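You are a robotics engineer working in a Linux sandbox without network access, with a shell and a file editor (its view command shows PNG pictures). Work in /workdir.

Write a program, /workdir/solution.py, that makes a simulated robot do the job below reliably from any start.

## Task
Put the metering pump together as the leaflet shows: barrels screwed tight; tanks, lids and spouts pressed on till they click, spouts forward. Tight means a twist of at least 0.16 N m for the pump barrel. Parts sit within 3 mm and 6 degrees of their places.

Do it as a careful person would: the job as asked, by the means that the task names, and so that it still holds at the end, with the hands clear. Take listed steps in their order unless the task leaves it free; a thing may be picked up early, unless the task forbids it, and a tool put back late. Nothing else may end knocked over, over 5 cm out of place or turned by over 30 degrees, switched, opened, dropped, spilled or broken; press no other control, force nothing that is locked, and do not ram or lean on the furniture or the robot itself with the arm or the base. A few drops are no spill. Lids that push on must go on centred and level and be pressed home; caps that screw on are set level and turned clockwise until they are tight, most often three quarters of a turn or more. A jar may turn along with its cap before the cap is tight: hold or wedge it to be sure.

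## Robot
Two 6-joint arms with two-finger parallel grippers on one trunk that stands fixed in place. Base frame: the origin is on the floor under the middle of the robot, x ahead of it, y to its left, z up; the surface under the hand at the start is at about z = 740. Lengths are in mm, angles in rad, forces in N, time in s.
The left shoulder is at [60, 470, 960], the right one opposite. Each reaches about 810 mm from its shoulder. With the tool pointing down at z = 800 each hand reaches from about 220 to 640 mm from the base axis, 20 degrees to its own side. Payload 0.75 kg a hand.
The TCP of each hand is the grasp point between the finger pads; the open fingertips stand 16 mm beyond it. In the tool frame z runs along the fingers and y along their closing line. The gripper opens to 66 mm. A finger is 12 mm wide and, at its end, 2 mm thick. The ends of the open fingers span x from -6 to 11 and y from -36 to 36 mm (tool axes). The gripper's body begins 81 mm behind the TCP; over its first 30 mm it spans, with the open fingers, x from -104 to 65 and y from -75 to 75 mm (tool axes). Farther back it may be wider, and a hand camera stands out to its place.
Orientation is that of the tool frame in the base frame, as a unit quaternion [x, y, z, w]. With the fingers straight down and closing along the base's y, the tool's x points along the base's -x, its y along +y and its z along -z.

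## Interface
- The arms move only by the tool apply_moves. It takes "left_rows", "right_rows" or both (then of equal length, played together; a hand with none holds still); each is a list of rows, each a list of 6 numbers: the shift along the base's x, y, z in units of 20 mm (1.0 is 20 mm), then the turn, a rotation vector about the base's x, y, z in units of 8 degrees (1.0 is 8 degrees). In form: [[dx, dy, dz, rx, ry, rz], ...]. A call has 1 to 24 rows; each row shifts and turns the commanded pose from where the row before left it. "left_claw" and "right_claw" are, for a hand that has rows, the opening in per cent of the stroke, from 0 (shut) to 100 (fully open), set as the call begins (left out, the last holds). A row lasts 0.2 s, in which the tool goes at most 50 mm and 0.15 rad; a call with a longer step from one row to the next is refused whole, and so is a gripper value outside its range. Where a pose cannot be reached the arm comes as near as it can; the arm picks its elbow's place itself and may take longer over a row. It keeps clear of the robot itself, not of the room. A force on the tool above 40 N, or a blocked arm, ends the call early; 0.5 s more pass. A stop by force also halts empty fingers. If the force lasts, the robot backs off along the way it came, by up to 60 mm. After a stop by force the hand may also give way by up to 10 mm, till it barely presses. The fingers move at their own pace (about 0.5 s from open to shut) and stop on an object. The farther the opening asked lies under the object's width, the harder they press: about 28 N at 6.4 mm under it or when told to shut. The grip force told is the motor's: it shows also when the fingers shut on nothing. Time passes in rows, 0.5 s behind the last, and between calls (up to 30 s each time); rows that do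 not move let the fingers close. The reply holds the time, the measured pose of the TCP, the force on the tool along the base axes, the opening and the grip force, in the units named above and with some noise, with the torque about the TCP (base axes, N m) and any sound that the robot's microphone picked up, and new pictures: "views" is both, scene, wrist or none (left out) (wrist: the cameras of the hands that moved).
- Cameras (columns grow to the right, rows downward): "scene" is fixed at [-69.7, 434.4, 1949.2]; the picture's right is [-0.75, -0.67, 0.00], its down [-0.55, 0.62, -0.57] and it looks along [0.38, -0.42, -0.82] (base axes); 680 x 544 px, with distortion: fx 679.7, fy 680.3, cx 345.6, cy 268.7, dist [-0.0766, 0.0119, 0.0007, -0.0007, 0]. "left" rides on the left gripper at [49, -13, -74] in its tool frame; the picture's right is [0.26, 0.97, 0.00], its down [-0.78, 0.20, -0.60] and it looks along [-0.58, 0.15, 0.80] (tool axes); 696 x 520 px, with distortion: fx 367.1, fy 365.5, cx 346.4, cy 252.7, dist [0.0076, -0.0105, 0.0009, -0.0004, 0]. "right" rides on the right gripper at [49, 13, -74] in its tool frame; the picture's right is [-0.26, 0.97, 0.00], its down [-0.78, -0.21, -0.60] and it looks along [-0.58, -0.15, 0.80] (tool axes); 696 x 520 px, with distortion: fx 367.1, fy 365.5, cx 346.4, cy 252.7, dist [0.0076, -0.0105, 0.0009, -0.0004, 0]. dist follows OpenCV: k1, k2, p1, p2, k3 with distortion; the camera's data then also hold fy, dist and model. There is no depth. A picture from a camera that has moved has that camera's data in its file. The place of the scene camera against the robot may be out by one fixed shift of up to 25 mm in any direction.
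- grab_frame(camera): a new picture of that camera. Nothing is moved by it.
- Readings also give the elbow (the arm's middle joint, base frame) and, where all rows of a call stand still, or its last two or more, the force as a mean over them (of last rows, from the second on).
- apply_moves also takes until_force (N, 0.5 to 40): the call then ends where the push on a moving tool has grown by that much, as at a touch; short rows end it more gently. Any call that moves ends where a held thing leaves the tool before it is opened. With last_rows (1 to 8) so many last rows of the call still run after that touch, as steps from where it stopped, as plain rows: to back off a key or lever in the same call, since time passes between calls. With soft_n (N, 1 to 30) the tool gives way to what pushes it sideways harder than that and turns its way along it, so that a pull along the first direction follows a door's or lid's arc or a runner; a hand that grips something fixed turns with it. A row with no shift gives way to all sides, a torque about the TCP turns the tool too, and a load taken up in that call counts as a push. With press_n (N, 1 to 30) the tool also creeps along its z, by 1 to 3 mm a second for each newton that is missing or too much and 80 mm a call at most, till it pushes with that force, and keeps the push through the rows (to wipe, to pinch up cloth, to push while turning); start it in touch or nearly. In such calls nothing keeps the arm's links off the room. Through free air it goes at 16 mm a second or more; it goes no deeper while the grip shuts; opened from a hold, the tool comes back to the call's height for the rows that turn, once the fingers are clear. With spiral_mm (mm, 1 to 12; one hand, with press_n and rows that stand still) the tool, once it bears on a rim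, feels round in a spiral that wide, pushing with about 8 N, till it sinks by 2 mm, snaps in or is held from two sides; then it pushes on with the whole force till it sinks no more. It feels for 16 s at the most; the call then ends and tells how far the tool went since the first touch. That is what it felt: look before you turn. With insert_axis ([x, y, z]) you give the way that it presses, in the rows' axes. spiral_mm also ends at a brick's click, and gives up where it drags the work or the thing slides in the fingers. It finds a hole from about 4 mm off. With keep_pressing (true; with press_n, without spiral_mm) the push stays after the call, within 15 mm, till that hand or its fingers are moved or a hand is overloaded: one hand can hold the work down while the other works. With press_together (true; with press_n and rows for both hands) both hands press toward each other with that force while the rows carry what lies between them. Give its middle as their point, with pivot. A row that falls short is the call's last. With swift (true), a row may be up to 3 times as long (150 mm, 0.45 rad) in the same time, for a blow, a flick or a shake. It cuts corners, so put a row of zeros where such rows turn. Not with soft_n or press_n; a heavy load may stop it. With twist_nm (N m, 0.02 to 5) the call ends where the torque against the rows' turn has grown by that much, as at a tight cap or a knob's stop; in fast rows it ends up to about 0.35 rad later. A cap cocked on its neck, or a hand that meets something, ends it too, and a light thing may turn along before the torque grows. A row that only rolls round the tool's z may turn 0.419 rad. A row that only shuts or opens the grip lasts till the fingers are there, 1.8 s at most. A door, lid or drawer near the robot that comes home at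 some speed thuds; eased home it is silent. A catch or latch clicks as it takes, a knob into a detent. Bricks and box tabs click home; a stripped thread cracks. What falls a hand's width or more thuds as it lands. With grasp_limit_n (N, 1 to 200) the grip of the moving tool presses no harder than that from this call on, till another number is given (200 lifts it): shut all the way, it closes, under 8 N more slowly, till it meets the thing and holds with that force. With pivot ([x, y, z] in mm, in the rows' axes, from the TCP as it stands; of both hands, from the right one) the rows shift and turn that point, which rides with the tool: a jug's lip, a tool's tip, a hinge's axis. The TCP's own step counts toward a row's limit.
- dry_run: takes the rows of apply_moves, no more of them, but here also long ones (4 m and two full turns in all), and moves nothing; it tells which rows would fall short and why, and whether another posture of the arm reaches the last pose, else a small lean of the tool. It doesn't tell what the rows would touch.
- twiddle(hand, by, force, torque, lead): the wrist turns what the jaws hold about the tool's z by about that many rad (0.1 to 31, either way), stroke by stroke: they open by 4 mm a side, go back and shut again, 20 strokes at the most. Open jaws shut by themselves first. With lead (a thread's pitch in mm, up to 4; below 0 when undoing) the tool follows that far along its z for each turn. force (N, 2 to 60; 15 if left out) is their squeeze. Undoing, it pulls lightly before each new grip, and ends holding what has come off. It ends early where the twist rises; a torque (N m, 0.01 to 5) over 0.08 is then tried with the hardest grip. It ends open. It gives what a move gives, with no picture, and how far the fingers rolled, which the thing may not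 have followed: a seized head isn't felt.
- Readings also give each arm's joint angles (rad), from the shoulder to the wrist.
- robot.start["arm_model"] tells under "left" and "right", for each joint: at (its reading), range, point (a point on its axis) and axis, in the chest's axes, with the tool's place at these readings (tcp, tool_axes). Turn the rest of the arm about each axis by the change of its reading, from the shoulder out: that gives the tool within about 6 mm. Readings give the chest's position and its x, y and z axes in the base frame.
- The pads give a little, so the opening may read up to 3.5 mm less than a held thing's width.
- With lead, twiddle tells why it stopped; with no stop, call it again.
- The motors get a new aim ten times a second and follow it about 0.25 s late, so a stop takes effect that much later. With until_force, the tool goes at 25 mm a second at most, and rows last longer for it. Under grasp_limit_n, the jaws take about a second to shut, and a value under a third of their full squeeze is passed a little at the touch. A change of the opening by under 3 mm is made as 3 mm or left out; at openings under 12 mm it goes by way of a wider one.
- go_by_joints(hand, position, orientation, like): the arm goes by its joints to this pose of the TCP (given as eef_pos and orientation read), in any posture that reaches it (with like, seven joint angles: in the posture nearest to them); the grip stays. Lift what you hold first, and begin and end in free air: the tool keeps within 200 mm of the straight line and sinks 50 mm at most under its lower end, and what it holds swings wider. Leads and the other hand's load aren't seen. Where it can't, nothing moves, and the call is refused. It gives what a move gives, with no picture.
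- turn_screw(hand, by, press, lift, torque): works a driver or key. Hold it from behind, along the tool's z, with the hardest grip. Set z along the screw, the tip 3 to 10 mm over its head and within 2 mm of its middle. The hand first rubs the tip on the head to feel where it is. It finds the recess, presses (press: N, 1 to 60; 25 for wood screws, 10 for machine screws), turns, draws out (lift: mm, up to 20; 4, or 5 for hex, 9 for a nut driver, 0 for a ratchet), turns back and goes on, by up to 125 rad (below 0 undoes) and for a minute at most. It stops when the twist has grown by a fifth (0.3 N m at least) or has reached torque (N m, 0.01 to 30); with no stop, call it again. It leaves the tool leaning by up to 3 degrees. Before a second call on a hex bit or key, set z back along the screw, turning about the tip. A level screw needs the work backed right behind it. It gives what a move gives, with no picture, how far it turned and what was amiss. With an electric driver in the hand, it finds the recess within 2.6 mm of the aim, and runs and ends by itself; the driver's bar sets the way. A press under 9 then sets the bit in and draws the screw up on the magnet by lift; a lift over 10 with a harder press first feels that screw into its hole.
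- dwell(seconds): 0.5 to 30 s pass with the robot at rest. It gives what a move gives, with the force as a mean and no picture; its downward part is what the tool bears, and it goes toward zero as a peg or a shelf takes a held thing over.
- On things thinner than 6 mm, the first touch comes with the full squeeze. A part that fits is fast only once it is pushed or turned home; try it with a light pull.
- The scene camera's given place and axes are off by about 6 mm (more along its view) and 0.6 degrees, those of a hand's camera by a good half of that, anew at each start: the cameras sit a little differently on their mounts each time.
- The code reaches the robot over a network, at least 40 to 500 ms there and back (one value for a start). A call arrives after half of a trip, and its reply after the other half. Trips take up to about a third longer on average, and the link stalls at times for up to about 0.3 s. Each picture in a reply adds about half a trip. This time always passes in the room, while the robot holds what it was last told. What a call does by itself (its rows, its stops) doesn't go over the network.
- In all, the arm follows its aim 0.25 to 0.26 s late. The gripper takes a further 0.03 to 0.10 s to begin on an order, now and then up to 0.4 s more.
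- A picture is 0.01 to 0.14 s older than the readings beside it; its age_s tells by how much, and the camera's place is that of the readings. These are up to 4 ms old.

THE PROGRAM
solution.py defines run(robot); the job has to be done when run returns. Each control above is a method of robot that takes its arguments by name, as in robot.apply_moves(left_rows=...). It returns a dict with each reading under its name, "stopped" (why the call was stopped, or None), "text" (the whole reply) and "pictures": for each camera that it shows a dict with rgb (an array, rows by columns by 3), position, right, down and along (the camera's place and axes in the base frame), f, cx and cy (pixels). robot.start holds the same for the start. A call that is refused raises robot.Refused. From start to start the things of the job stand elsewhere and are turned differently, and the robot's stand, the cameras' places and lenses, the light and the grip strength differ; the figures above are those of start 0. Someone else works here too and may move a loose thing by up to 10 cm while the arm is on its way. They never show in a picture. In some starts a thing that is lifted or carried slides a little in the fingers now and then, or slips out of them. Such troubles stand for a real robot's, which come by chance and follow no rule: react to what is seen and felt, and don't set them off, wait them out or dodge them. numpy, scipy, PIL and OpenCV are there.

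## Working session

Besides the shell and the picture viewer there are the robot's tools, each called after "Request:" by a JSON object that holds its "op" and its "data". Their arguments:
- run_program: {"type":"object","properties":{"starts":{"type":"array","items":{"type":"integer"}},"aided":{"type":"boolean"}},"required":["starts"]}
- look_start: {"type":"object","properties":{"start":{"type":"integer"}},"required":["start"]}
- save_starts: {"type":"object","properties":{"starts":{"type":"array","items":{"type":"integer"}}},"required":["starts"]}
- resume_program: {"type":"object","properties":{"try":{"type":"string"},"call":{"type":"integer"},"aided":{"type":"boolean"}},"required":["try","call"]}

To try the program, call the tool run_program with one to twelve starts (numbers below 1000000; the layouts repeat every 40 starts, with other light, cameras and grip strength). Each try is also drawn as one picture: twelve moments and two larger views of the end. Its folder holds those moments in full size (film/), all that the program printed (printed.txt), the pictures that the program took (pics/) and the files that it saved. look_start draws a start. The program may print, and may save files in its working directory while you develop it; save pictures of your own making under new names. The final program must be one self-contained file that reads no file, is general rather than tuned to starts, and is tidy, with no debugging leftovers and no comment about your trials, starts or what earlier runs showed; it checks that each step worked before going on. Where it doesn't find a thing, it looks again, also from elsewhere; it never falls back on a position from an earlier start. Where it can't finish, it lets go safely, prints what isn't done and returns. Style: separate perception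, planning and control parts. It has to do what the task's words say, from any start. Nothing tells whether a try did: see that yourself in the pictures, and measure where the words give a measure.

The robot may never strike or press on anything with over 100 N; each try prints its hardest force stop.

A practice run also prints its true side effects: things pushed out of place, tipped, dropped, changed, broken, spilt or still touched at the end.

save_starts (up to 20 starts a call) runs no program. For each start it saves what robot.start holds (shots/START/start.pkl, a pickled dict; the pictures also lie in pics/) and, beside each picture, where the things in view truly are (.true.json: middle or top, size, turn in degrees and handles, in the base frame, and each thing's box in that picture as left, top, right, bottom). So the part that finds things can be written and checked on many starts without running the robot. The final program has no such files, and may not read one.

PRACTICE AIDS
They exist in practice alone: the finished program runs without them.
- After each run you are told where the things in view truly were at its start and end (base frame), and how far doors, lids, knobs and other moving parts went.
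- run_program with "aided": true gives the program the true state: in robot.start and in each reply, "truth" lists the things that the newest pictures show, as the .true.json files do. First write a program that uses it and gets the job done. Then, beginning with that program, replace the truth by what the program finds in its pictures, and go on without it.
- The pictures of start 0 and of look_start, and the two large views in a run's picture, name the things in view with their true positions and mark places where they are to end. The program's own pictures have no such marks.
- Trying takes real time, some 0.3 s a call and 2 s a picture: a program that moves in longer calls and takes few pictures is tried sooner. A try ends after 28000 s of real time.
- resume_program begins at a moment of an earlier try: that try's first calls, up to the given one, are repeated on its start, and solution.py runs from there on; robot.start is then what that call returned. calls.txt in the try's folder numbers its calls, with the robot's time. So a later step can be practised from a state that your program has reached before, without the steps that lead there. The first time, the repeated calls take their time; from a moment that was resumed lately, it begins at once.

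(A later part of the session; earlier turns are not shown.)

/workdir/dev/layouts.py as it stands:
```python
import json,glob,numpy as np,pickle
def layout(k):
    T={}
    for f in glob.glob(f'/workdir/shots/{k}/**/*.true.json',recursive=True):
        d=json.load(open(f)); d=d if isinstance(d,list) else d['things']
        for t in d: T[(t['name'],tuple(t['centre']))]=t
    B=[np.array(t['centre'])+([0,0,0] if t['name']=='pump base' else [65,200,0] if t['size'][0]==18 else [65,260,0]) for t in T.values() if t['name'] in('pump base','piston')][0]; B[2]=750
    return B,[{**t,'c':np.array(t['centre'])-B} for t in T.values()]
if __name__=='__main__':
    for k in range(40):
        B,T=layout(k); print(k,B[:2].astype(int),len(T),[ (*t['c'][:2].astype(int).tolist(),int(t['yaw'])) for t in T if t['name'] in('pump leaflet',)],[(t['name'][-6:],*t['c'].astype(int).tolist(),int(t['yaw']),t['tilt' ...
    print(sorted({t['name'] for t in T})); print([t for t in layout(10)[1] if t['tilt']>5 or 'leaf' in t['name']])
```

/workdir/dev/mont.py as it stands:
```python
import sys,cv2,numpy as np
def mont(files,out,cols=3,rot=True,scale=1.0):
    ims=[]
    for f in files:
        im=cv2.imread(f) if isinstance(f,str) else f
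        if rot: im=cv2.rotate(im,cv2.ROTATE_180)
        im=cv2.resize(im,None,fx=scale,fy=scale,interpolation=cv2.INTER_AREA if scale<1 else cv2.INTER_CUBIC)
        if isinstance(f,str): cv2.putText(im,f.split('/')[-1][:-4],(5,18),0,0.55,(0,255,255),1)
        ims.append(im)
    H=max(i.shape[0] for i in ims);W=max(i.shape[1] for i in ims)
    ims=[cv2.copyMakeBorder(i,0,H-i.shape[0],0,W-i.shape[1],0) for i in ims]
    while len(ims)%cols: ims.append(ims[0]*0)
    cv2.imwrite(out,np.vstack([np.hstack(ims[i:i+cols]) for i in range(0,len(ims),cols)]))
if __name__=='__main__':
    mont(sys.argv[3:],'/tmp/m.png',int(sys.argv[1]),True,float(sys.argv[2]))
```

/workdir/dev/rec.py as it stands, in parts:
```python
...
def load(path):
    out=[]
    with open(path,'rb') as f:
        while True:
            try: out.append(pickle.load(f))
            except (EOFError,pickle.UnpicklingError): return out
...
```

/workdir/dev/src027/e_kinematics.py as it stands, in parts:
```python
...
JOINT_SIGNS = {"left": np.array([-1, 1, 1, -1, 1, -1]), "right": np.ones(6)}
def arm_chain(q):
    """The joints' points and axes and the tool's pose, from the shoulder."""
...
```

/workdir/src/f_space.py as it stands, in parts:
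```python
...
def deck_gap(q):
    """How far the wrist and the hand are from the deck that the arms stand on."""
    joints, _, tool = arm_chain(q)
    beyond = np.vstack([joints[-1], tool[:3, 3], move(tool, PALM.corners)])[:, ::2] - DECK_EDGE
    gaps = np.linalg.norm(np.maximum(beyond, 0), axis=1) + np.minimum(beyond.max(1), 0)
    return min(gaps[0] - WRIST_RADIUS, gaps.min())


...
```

```bash
cd /workdir; grep -H "left the tool\|slipped out\|has slid" runs/0*/log.txt | grep -v "027_start15.*slid" | sed 's/runs.//; s/.log.txt//; s/; the commanded.*//' | cut -c1-170; cd dev; cat > t_drops.py <<'E'
import sys; sys.path.insert(0,'/workdir/dev')
from rec import *
for run,n in [a.split(':') for a in sys.argv[1:]]:
    C=load(f'/workdir/runs/{run}/calls.pkl'); n=int(n)
    off=0
    if run.startswith('028'): off=739
    name,kw,d=C[n-off]; h='left' if 'left_rows' in kw else 'right'; p=C[n-off-1][2]
    print(run,n,p[h+'_eef_pos'],'->',d[h+'_eef_pos'],p['t'],d['t'],d.get('heard'),d[h+'_gripper_width'],d[h+'_wrist_force'])
    print(np.array(kw[h+'_rows'])[:10]*[20,20,20,8,8,8])
E
python t_drops.py 028_start2:853 028_start2:912 027_start15:587
```

```text
016_start15:[107] TROUBLE the blue barrel has slid in the fingers
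016_start15:[114] TROUBLE the blue barrel has slid in the fingers
023_start0:[316] TROUBLE the strainer has slid in the fingers
023_start0:[320] TROUBLE the strainer has slid in the fingers
023_start15:[769] TROUBLE the spout has slid in the fingers
023_start17:[68] TROUBLE the right arm was stopped (stopped in row 5 (right hand): the held thing left the tool
023_start17:[68] TROUBLE the blue barrel slipped out of the fingers
023_start2:[782] TROUBLE the spout has slid in the fingers
023_start2:[818] TROUBLE the spout has slid in the fingers
023_start20:[694] TROUBLE the spout has slid in the fingers
027_start15:[711] TROUBLE the left arm was stopped (stopped in row 7 (left hand): the held thing left the tool
027_start15:[711] TROUBLE the spout slipped out of the fingers
027_start17:[162] TROUBLE the blue barrel slipped out of the fingers
027_start17:[186] TROUBLE the right arm was stopped (stopped in row 4 (right hand): the held thing left the tool
027_start17:[186] TROUBLE the blue barrel slipped out of the fingers
027_start17:[209] TROUBLE the right arm was stopped (stopped in row 5 (right hand): the held thing left the tool
027_start17:[209] TROUBLE the blue barrel slipped out of the fingers
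027_start17:[232] TROUBLE the blue barrel slipped out of the fingers
027_start17:[254] TROUBLE the blue barrel slipped out of the fingers
027_start17:[277] TROUBLE the right arm was stopped (stopped in row 5 (right hand): the held thing left the tool
027_start17:[277] TROUBLE the blue barrel slipped out of the fingers
027_start17:[300] TROUBLE the blue barrel slipped out of the fingers
027_start17:[328] TROUBLE the right arm was stopped (stopped in row 3 (right hand): the held thing left the tool
027_start17:[328] TROUBLE the blue barrel slipped out of the fingers
027_start17:[355] TROUBLE the right arm was stopped (stopped in row 3 (right hand): the held thing left the tool
027_start17:[355] TROUBLE the blue barrel slipped out of the fingers
027_start17:[380] TROUBLE the right arm was stopped (stopped in row 3 (right hand): the held thing left the tool
027_start17:[380] TROUBLE the blue barrel slipped out of the fingers
027_start17:[403] TROUBLE the blue barrel slipped out of the fingers
027_start17:[425] TROUBLE the right arm was stopped (stopped in row 5 (right hand): the held thing left the tool
027_start17:[425] TROUBLE the blue barrel slipped out of the fingers
028_start2:[853] TROUBLE the left arm was stopped (stopped in row 7 (left hand): the held thing left the tool
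028_start2:[853] TROUBLE the spout slipped out of the fingers
028_start2:[912] TROUBLE the left arm was stopped (stopped in row 7 (left hand): the held thing left the tool
028_start2:[912] TROUBLE the spout slipped out of the fingers
028_start2 853 [510.8, 282.2, 798.5] -> [509.2, 278.6, 916.0] 1803.9 1808.8 thud 0.0 [-0.5, -0.4, 0.2]
[[ 4.37 -0.73  4.39 -0.15 -0.8  -0.2 ]
 [ 1.32 -1.08 24.16 -0.22 -0.03 -0.13]
 [ 0.08 -0.17 23.88  0.    0.02 -0.04]
 [-1.09  0.73 23.54  0.22  0.05  0.07]
 [-2.18  1.6  23.16  0.42  0.07  0.21]
 [-3.22  2.46 22.76  0.61  0.08  0.37]
 [-5.81 -9.27 -3.03  1.96  2.18  2.24]
 [-6.81 -9.02 -2.72  1.97  2.14  2.19]
 [-6.6  -8.64 -2.32  2.    1.81  2.33]
 [-6.38 -8.32 -1.91  1.99  1.48  2.45]]
028_start2 912 [606.3, 329.2, 797.7] -> [602.8, 323.7, 913.6] 1960.2 1967.4 None 0.0 [0.5, -0.3, -0.5]
[[  4.78  -0.59   5.19  -0.12  -0.78  -0.15]
 [  1.    -0.95  24.15  -0.19  -0.04  -0.16]
 [ -0.15  -0.14  23.89   0.01   0.02  -0.04]
 [ -1.23   0.66  23.6    0.18   0.06   0.11]
 [ -2.27   1.45  23.29   0.35   0.09   0.27]
 [ -3.25   2.22  22.97   0.5    0.12   0.45]
 [-12.88 -14.5   -8.06   1.03   3.01   1.29]
 [ -7.89 -14.14  -1.56   1.02   1.55   1.53]
 [ -9.18 -13.73  -1.58   1.07   1.63   1.46]
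 [ -9.3  -13.16  -1.26   1.11   1.39   1.54]]
027_start15 587 [415.0, 0.6, 903.5] -> [415.5, 1.5, 899.2] 1049.3 1050.1 None 10.6 [-0.6, 0.6, 3.9]
[[ 0.06  0.02 -5.   -0.   -0.   -0.02]]
```

```bash
cd /workdir; python - <<'E'
import re,glob,collections
cnt=collections.Counter()
for f in sorted(glob.glob('runs/02[2-8]_*/log.txt')):
    name=None; seen=False
    for l in open(f):
        if '=====' in l: name=re.search(r'===== ([a-z ]+)',l).group(1).strip(); cnt[name.split()[-1]]+=1; seen=False
        m=re.search(r'\[(\d+)\]\s+held (\S+) (\d+) \[.*\] \| moved (\S+) (\d+) \[(.*)\]',l)
        if m and float(m[4])*int(m[5])>1.3*float(m[2])*int(m[3])+2 and not seen:
            seen=True; print(f[5:-8],m[1],name,m[2],m[3],'->',m[4],m[5],' '.join(m[6].split()))
print(cnt)
E
```

```text
023_start0 318 strainer 0.32 17 -> 0.48 24 5.04 3.95 -0.98 6.78 -7.48 0.04
023_start0 775 spout 0.37 29 -> 0.45 36 -0.86 1.27 -0.68 0.23 0.55 -0.02
023_start15 449 hardener tank 0.6 132 -> 0.86 191 0.36 0.09 -14.71 0.12 -0.32 0.16
023_start15 686 yoke 0.47 84 -> 0.63 114 1.56 -0.72 -1.92 -0.09 -2.6 1.31
023_start15 769 spout 0.22 10 -> 0.57 33 5.39 -0.94 -9.92 -1.58 -7.42 -0.31
023_start2 193 blue barrel 0.44 47 -> 0.55 57 0.03 0.07 0.28 -0.13 -0.49 0.
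023_start2 782 spout 0.29 9 -> 0.42 21 6.53 -0.9 -9.98 -1.45 -6.99 -0.65
023_start20 694 spout 0.46 41 -> 0.68 56 5. -0.15 -2.56 -0.38 -5.96 -0.8
023_start20 736 spout 0.3 19 -> 0.37 27 -10.01 -6.07 -19.72 -5.26 8.42 0.22
023_start4 254 blue barrel 0.66 67 -> 0.85 70 0.41 0.88 0.38 1.26 -0.66 0.01
023_start4 851 spout 0.45 21 -> 0.57 31 1.06 -0.12 -0.69 -0.39 -2.05 -0.02
027_start10 579 hardener tank 0.43 19 -> 0.44 30 -4.39 5.56 1.64 4.39 3.46 -0.04
027_start15 854 spout 0.22 24 -> 0.43 25 6.56 -1.5 1.79 -7.44 -25.5 -0.23
027_start15 894 spout 0.2 20 -> 0.38 39 4.33 -0.99 1.32 -3.79 -15.04 0.3
027_start15 937 spout 0.12 11 -> 0.32 31 7. -2.19 3.24 -8.36 -26.63 -0.77
027_start15 971 spout 0.34 34 -> 0.43 41 0.75 -0.09 2.54 -1.19 -6.06 -0.07
027_start15 1040 spout 0.17 15 -> 0.46 33 3.76 -1.03 3.02 -3.85 -13.33 0.01
027_start15 1074 spout 0.26 23 -> 0.49 37 3.63 -0.98 1.28 -3.22 -12.84 0.11
027_start17 325 blue barrel 0.37 42 -> 0.47 56 5.53 5.39 -16.99 4.4 -4.28 0.08
027_start17 352 blue barrel 0.28 33 -> 0.53 64 3.36 3.99 -8.06 3.94 -2.92 0.09
027_start17 377 blue barrel 0.37 42 -> 0.45 56 3.61 3.73 -5.83 2.04 -1.7 0.04
027_start2 67 red barrel 0.12 14 -> 0.81 95 0.09 -0.8 -19.26 -0.6 -0.47 -0.
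027_start2 780 spout 0.16 17 -> 0.37 38 1.98 -0.58 -5.24 -0.57 -3.13 -0.
027_start20 706 yoke 0.3 55 -> 0.63 108 -1.53 -1.76 -3.41 -2.4 1.83 1.43
027_start20 760 spout 0.45 43 -> 0.6 48 1.93 0. -1.84 0.06 -2.69 -0.72
027_start8 542 strainer 0.69 32 -> 0.79 39 1.12 -1.79 0.04 -3.21 -1.95 -0.
027_start8 655 strainer 0.75 35 -> 0.9 42 0.94 -1.71 -0.24 -2.63 -1.61 -0.01
028_start2 997 spout 0.26 31 -> 0.65 78 -1.46 0.54 3.66 2.52 -13.8 0.
Counter({'barrel': 73, 'spout': 49, 'strainer': 40, 'tank': 31, 'lid': 28, 'piston': 28, 'yoke': 15})
```

```bash
cd /workdir; awk '/^\[93[4-9]\]|^\[9[4-9][0-9]\]|^\[10/' runs/028_start2/log.txt | grep -v "settle\|   base" | cut -c1-260 | uniq | head -60; cd dev; python pic.py 028_start2 198 214 217 226 2>&1 | tail -3; cat pic.py
```

```text
[934]       TRUTH spout [229, 320, 28] foot 15.0 tilt 86 yaw -179
[934]    held 0.91 37 [-0.02  0.03  0.26  0.36  0.69  0.09] | moved 0.92 38 [-0.67  0.16  1.66  9.43 -0.61 -0.06]
[934]   -->  None [ -89.38 -140.16    9.6 ] 24.6
[937]       TRUTH spout [-88, -117, 44] foot 31.0 tilt 88 yaw -174
[937]    held 0.53 36 [-0.02  0.01  0.21  0.35  0.6   0.13] | moved 0.56 38 [-0.59  0.19  1.29  1.57  2.44  0.27]
[940]     lower 6.4 [-0.02 -0.08  1.76] [-5.8 10.5  3.2] 
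[941]     lower 4.4 [-0.03 -0.15  0.49] [-7.  16.6  3.3] 
[942]     lower 2.4 [ 0.5  -1.28  0.6 ] [-1.   0.7  3.4] 
[943]     lower 0.4 [ 0.71 -1.47 -0.01] [-4.1  6.7  5.4] 
[944]     lower -1.6 [ 0.81 -1.61 -0.13] [-6.6 13.6  8.3] 
[945]     lower -3.6 [ 1.13 -2.61 -0.12] [-2.   3.7  7.6] 
[948] ===== spout 1 21.7 [('right', 60, 20, [-88, -143, 9]), ('right', 60, 20, [0, -284, 9]), ('right', 50, 20, [0, -284, 9]), ('right', 50, 20, [171, -240, 0]), ('right', 35, 20, [171, -240, 0]), ('right', 35, 20, [-67, 20, 30])]
[953]       TRUTH spout [-90, -120, 11] foot -10.0 tilt 101 yaw 9
[953]    refit spout 0.28 0.39 90 True [-3.17 -0.66 -0.02 -0.53  0.15 -0.82]
[956]    refit spout 0.18 0.28 104 True [-2.86 -1.1   0.18 -0.1  -0.05 -2.  ]
[956] TROUBLE the spout is no longer where it was
[965]   found spout 0.39
[973]   found spout 0.32
[973] ===== spout 1 12.3 [('right', 50, 20, [-71, -154, 10]), ('right', 50, 20, [171, -240, 0]), ('right', 35, 20, [171, -240, 0]), ('right', 35, 20, [-67, 20, 30])]
[975]    refit spout 0.47 0.56 110 True [-0.09 -1.32 -0.16 -1.67  0.58 -3.85]
[977] TROUBLE the right arm was stopped (out of reach)
[977] ===== spout 1 13.0 [('right', 50, 20, [-71, -154, 10]), ('right', 50, 20, [171, -240, 0]), ('right', 35, 20, [171, -240, 0]), ('right', 35, 20, [-67, 20, 30])]
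[980]    refit spout 0.5 0.6 112 True [ 0.01 -0.73 -0.22 -1.84  0.68 -3.68]
[982] TROUBLE the right arm was stopped (out of reach)
[982] ===== spout 1 14.8 [('right', -45, 20, [-71, -154, 10]), ('right', -45, 20, [171, -192, 0]), ('right', 42, 20, [171, -192, 0]), ('right', 42, 20, [-67, 20, 30])]
[986]    refit spout 0.43 0.55 124 True [ 1.09 -1.61 -0.52  1.16 -0.74 -0.98]
[989]    refit spout 0.31 0.4 145 True [ 0.39 -0.9  -0.3   1.15 -1.01 -2.63]
[992]    reached [ 0.32 -1.95 -0.13 -0.36 -0.03 -0.33]
[994]    shut 18.8 20 26.9 [ 0.97 -0.98 -0.78 -0.17 -0.06  0.07]
[995]    standing 0.2 24 [ 0.42 -0.21 -0.58  1.61 -2.03 -0.16]
[997]       TRUTH spout [-89, -118, 40] foot 18.0 tilt 101 yaw 13
[997]    held 0.26 31 [-0.29 -0.15  3.06 -0.65 -3.59 -1.22] | moved 0.65 78 [ -1.46   0.54   3.66   2.52 -13.8    0.  ]
[999]       TRUTH spout [-89, -119, 58] foot 36.0 tilt 101 yaw 13
[999]    held 0.24 29 [-0.36 -0.13  3.07 -0.65 -3.59 -0.79] | moved 0.75 90 [ -1.46   0.44   3.67   2.46 -13.9   -0.23]
[999] TROUBLE there is no place within reach for the spout
[1000]       TRUTH spout [-89, -119, 61] foot 39.0 tilt 101 yaw 13; spout [-89, -21, 65] foot 30.0 tilt 0 yaw -88
[1000]    held 0.74 89 [-0.04  0.    0.01  0.01  0.01  0.01] | moved 0.75 90 [-0.04  0.    0.01  0.04 -0.04  0.04]
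[1000] TROUBLE there is no place within reach for the spout
[1001]       TRUTH spout [-89, -118, 63] foot 41.0 tilt 101 yaw 14
[1001]    held 0.74 89 [-0.01 -0.02  0.01  0.02 -0.07  0.05] | moved 0.74 89 [-0.02 -0.02  0.01 -0.01 -0.02  0.02]
[1001] TROUBLE there is no place within reach for the spout
[1002]       TRUTH spout [-89, -118, 65] foot 43.0 tilt 101 yaw 14
[1002]    held 0.7 84 [-0.03  0.02  0.01  0.    0.03  0.11] | moved 0.72 86 [-0.02  0.02  0.01  0.02 -0.    0.13]
[1002] TROUBLE there is no place within reach for the spout
[1003]    held 0.73 87 [-0.04  0.05  0.01  0.05  0.03  0.16] | moved 0.73 88 [-0.06  0.05  0.01  0.02  0.09  0.13]
[1003] TROUBLE there is no place within reach for the spout
[1004]       TRUTH spout [-89, -117, 67] foot 45.0 tilt 101 yaw 15
[1004]    held 0.7 83 [-0.04  0.04  0.01  0.06  0.01  0.2 ] | moved 0.72 86 [-0.04  0.05  0.01  0.06  0.01  0.2 ]
[1004] TROUBLE there is no place within reach for the spout
[1005]    held 0.71 84 [-0.03  0.06  0.01  0.1  -0.05  0.27] | moved 0.71 85 [-0.03  0.07  0.02  0.13 -0.1   0.3 ]
[1005] TROUBLE there is no place within reach for the spout
[1006]    held 0.74 88 [-0.04  0.07  0.02  0.13 -0.1   0.32] | moved 0.74 88 [-0.04  0.08  0.02  0.14 -0.1   0.32]
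[1006] TROUBLE there is no place within reach for the spout
[1007]    held 0.73 87 [-0.03  0.07  0.02  0.17 -0.14  0.36] | moved 0.73 88 [-0.04  0.07  0.02  0.14 -0.1   0.34]
[1007] TROUBLE there is no place within reach for the spout
[1008]       TRUTH spout [-89, -117, 69] foot 46.0 tilt 101 yaw 16
[1008]    held 0.72 86 [-0.02  0.07  0.02  0.19 -0.18  0.39] | moved 0.72 86 [-0.03  0.07  0.02  0.16 -0.14  0.37]
[1008] TROUBLE there is no place within reach for the spout
[1009]    held 0.72 85 [-0.    0.06  0.02  0.2  -0.2   0.42] | moved 0.72 85 [-0.01  0.06  0.02  0.18 -0.17  0.4 ]
[1009] TROUBLE there is no place within reach for the spout
"pic.py run n n n ... : montage of the pictures of calls"
from rec import *
from mont import mont
C=load(f'/workdir/runs/{sys.argv[1]}/calls.pkl'); ims=[]
for n in map(int,sys.argv[2:]):
    while not C[n][2]['pictures']: n-=1
    for c,p in decode(C[n][2])['pictures'].items():
        im=np.ascontiguousarray((255*(p['rgb'][:,:,::-1]/255)**0.8).astype(np.uint8)); im=cv2.rotate(im,cv2.ROTATE_180) if c!='scene' else im; cv2.putText(im,str(n),(5,25),0,0.9,(0,255,255),2); ims.append(im)
mont(ims,'/tmp/m.png',min(len(ims),2 if len(ims)<5 else 3),False,1.0 if len(ims)<5 else 0.75)
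```

```bash
cd /workdir/dev; cat > /tmp/q.py <<'E'
import sys,re; sys.path.insert(0,'/workdir/dev'); sys.path.insert(0,'/workdir/src')
from rec import *
from k_job import *
import glob
for run in ['028_start2']+[r.split('/')[-1] for r in glob.glob('/workdir/runs/02[23]_*') if 'out of reach' in open(r+'/log.txt').read()]:
  C=load(f'/workdir/runs/{run}/calls.pkl'); k=0
  for i,(n,kw,d) in enumerate(C):
    if 'out of reach' in d.get('text','') and k<3:
        k+=1; h='left' if 'left_rows' in kw else 'right'
        q=np.array(d[f'{h}_joint angles'])[[0,1,3,4,5,6]]*JOINT_SIGNS[h]; j,_,t=arm_chain(q)
        print(run,i,len(kw[h+'_rows']),re.findall(r'out of reach.*',d['text'])[0][45:400],d[h+'_eef_pos'],q,'wrist',j[-1],'elbow',j[2],'tool',t[:3,3],'deck',round(deck_gap(q)))
E
python /tmp/q.py; cat t_plan.py | head -40
```

```text
from fake import *
def true_world(T):
    W=World()
    for t in T:
        k=kind_of(t)
        if not k: continue
        P=true_pose(t); free=[p for p in W.parts if p.kind is k and p.pose is None]
        if free and not any(p.pose is not None and np.linalg.norm(p.pose[:3,3]-P[:3,3])<5 for p in W.parts): free[0].pose=P
    W.holders+=[Part(RACK,pose([-66,-290,0])),Part(PEG,pose([-51,300,0])),Part(PEG,pose([-51,370,0]))]
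    leaf=[t for t in T if 'leaflet' in t['name']]
    if leaf: R=rot_z(np.radians(leaf[0]['yaw']+90)); W.leaflet=(LEAFLET,pose(leaf[0]['c']*[1,1,0]-R[:,0]*52-10*Z,R@rot_y(LEAFLET_LEAN)))
    else: W.leaflet=(LEAFLET,pose([max([262]+[p.centre[0]+75 for p in W.parts if p.pose is not None and abs(p.centre[1])<260]),0,-10],rot_y(LEAFLET_LEAN)))
    return W
if __name__=='__main__':
  for k in map(int,sys.argv[1:]):
    B,T=layout(k); arms=[FakeArm(h,B) for h in('left','right')]; W=true_world(T); print('==',k,B[:2].astype(int),end=' ')
    while steps:=W.open_steps():
        step=sorted(steps[0],key=lambda t:t[1]*(1 if t[0] is SPOUT or B[1]>=0 else -1)); kind,side=step[0]; t0=time.time(); txt=''
        P=[p for p in W.parts if p.kind is kind and not p.mounted]; K=[p for p in P if p.pose is not None]
        if not K: p=P[0]; txt='?'
        for n in range(6*bool(K)):
            seat=seat_station(W,K[0],side); legs=[(p,plan_way(arms,W,p,seat)) for p in K]; legs=[l for l in legs if l[1]]
            if not legs and (r:=plan_room(arms,W,K[0],seat)): legs=[r]; txt+=f'[{r[0].kind.name}->{r[1].visits[1].pose[:2,3].astype(int)}]'
            if not legs: p=K[0]; txt+=f'FAIL{p.pose[:3,3].astype(int)}'; break
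            p,leg=min(legs,key=lambda l:l[1].cost); a,b=leg.visits[:2]; G=a.grasp.tool; arm=a.arm; kin=arm.kinematics
            txt+=f"{arm.hand[0]}{np.degrees(np.arctan2(-G[2,0],-G[2,2])):.0f}"+(f'a{np.degrees(np.arctan2(G[0,1]*-1,G[1,1])):.0f}' if kind is SPOUT else '')+(f'={leg.cost:.0f}' if leg.cost>5 else '')
            sp=Space(W.bodies()); q=kin.solve(a.grasp.standoff(a.tool))
            if route(kin,sp,arm.parked,q,a.grasp.opening) is None: txt+='!in'
            p.pose=None; sp=Space(W.bodies())
            if route(kin,sp,kin.solve(shifted(a.tool,Z*a.station.lift)),kin.solve(shifted(b.tool,Z*b.station.lift)),a.grasp.width,(kind.shape,inverse(G))) is None: txt+='!carry'
            p.pose=b.pose; sp=Space(W.bodies())
            if route(kin,sp,kin.solve(a.grasp.standoff(b.tool)),arm.parked,a.grasp.opening) is None: txt+='!out'
            if b.station is seat: break
            txt+='>'
        p.pose=W.seat(kind,side); p.side=side
        print(f"{kind.family[:2]}{'+' if side>0 else '-'}{txt}"+(f"({time.time()-t0:.0f}s)" if time.time()-t0>6 else ''),end=' ',flush=True)
    print()Traceback (most recent call last):
  File "/tmp/q.py", line 5, in <module>
    for run in ['028_start2']+[r.split('/')[-1] for r in glob.glob('/workdir/runs/02[23]_*') if 'out of reach' in open(r+'/log.txt').read()]:
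                                                                                                                  ~~~~^^^^^^^^^^^^^^
FileNotFoundError: [Errno 2] No such file or directory: '/workdir/runs/022_start4/log.txt'
```

View /workdir/runs/028_start2/film.png

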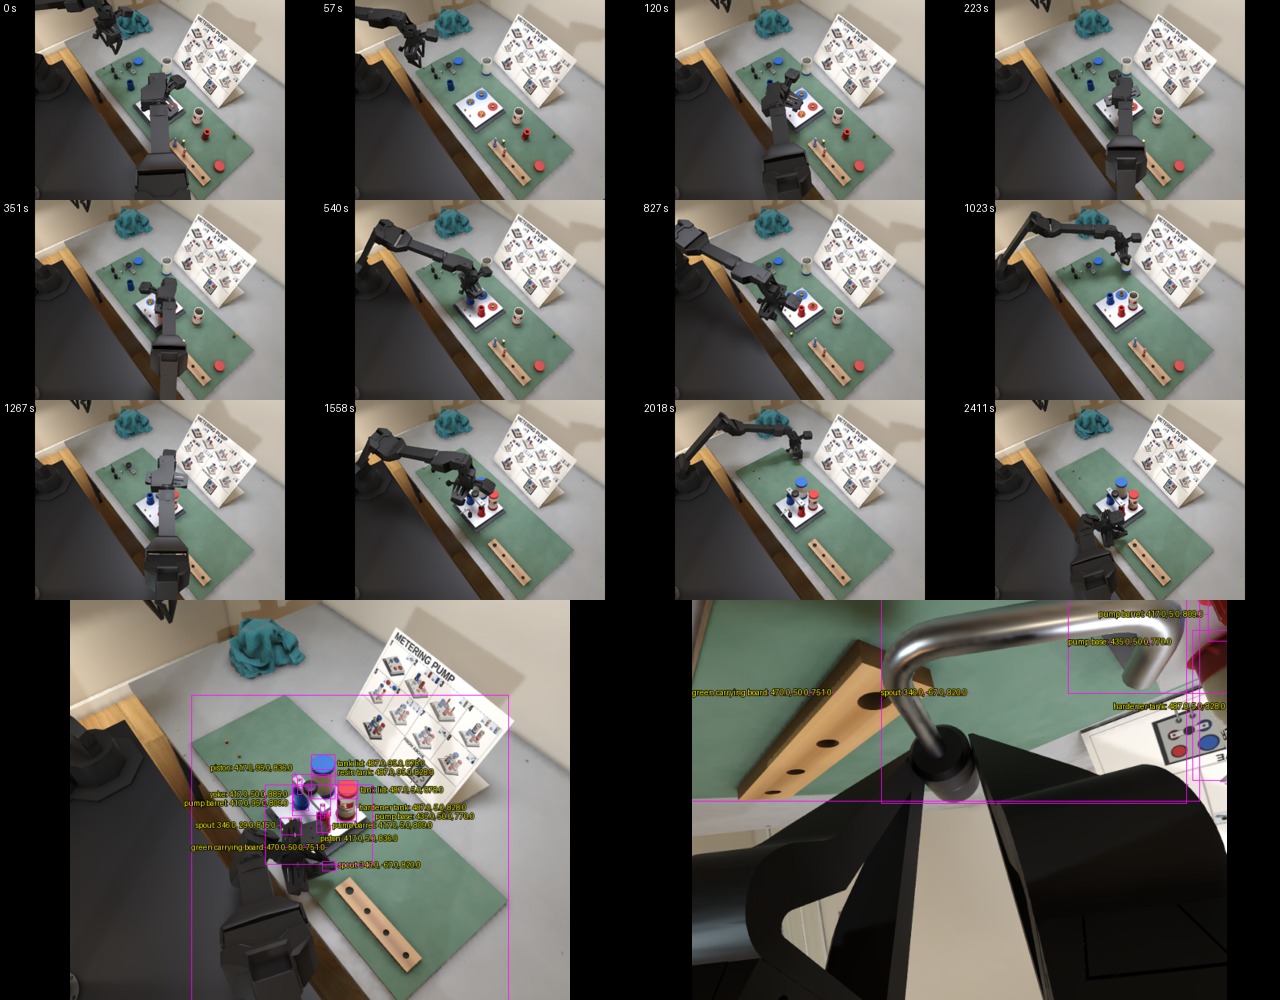

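```bash
cd /workdir/dev; sed -i "s|for run in \['028_start2'\].*|for run in ['028_start2','023_start17','023_start4','023_start9','023_start20']:|" /tmp/q.py; python /tmp/q.py; cat fake.py | head -50
```

```text
028_start2 238 16 n: row 15 (row 15: the arm would meet the robot's body; short by 13.0 mm and 0.0 rad) [320.0, -81.8, 825.2] [ 1.26  0.69  1.52 -0.74  1.23 -0.93] wrist [147.41 454.25  16.37] elbow [ 72.87 224.55 194.37] tool [ 259.89  388.04 -134.78] deck 14
028_start2 243 18 n: row 17 (row 17: the arm would meet the robot's body; short by 12.0 mm and 0.0 rad) [318.7, -81.8, 826.4] [ 1.26  0.68  1.52 -0.74  1.23 -0.93] wrist [146.04 454.65  17.32] elbow [ 72.08 224.4  194.84] tool [ 258.9   388.17 -133.42] deck 13
023_start17 84 5 n: row 2 (row 2: the arm would meet the robot's body; short by 5.0 mm and 0.0 rad) [246.5, 102.6, 841.6] [-1.34  0.26  2.29  1.58  0.52  0.97] wrist [  68.15 -295.3    25.  ] elbow [  30.53 -132.28  274.01] tool [ 186.7  -367.74 -118.46] deck 0
023_start17 91 5 n: row 2 (row 2: the arm would meet the robot's body; short by 3.0 mm and 0.0 rad) [248.9, 100.4, 840.7] [-1.34  0.27  2.27  1.57  0.52  0.99] wrist [  70.35 -298.03   24.88] elbow [  31.63 -133.99  273.06] tool [ 188.73 -369.9  -119.  ] deck 0
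023_start17 98 5 n: row 2 (row 2: the arm would meet the robot's body; short by 3.0 mm and 0.0 rad) [248.5, 102.5, 842.0] [-1.34  0.26  2.28  1.56  0.52  1.  ] wrist [  69.91 -296.17   25.84] elbow [  31.19 -132.13  274.01] tool [ 188.41 -367.78 -118.07] deck 1
"dev: layouts from truth for offline planning"
from rec import *
from layouts import layout
from g_control import *
KINDS={k.name:k for s in LEAFLET_STEPS for k in s}
def kind_of(t):
    n,s=t['name'],t.get('size',[0])[0]
    return KINDS.get({'pump barrel':'blue barrel' if s>35 else 'red barrel','tank lid':'blue lid' if s>50 else 'red lid','piston':'blue piston' if s>15 else 'red piston'}.get(n,n))
def true_pose(t):
    k=kind_of(t); c=np.array(t['c'],float); yaw=np.radians(t['yaw']); tilt=np.radians(t['tilt'])
    if k is SPOUT and tilt<0.3: R=rot_z(yaw+np.pi/2); return pose(np.r_[c[:2],t['foot_top_z'][0]-750]+R[:,0]*21,R)
    if k is YOKE and tilt<0.3: return pose(np.r_[c[:2],t['foot_top_z'][0]-750],rot_z(yaw+np.pi/2))
    if tilt<0.05: return pose(np.r_[c[:2],t['foot_top_z'][0]-750])
    R=rot_z(0)@rot_y(tilt); return pose(c-R[:,2]*t['size'][2]/2,R)
RACKS=Shape(boxes=[((-87,-405,0),(-43,-175,12),WOOD)])
class FakeArm:
    def __init__(s,h,B): s.hand=h; s.failed=[]; s.kinematics=Kinematics(pose(np.array([60,470 if h=='left' else -470,960.])-B),pose()); o=rot_z(0.3 if h=='left' else -0.3); s.parked=arm_joints(pose(o@[330,0,130],o@DOWN))
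```

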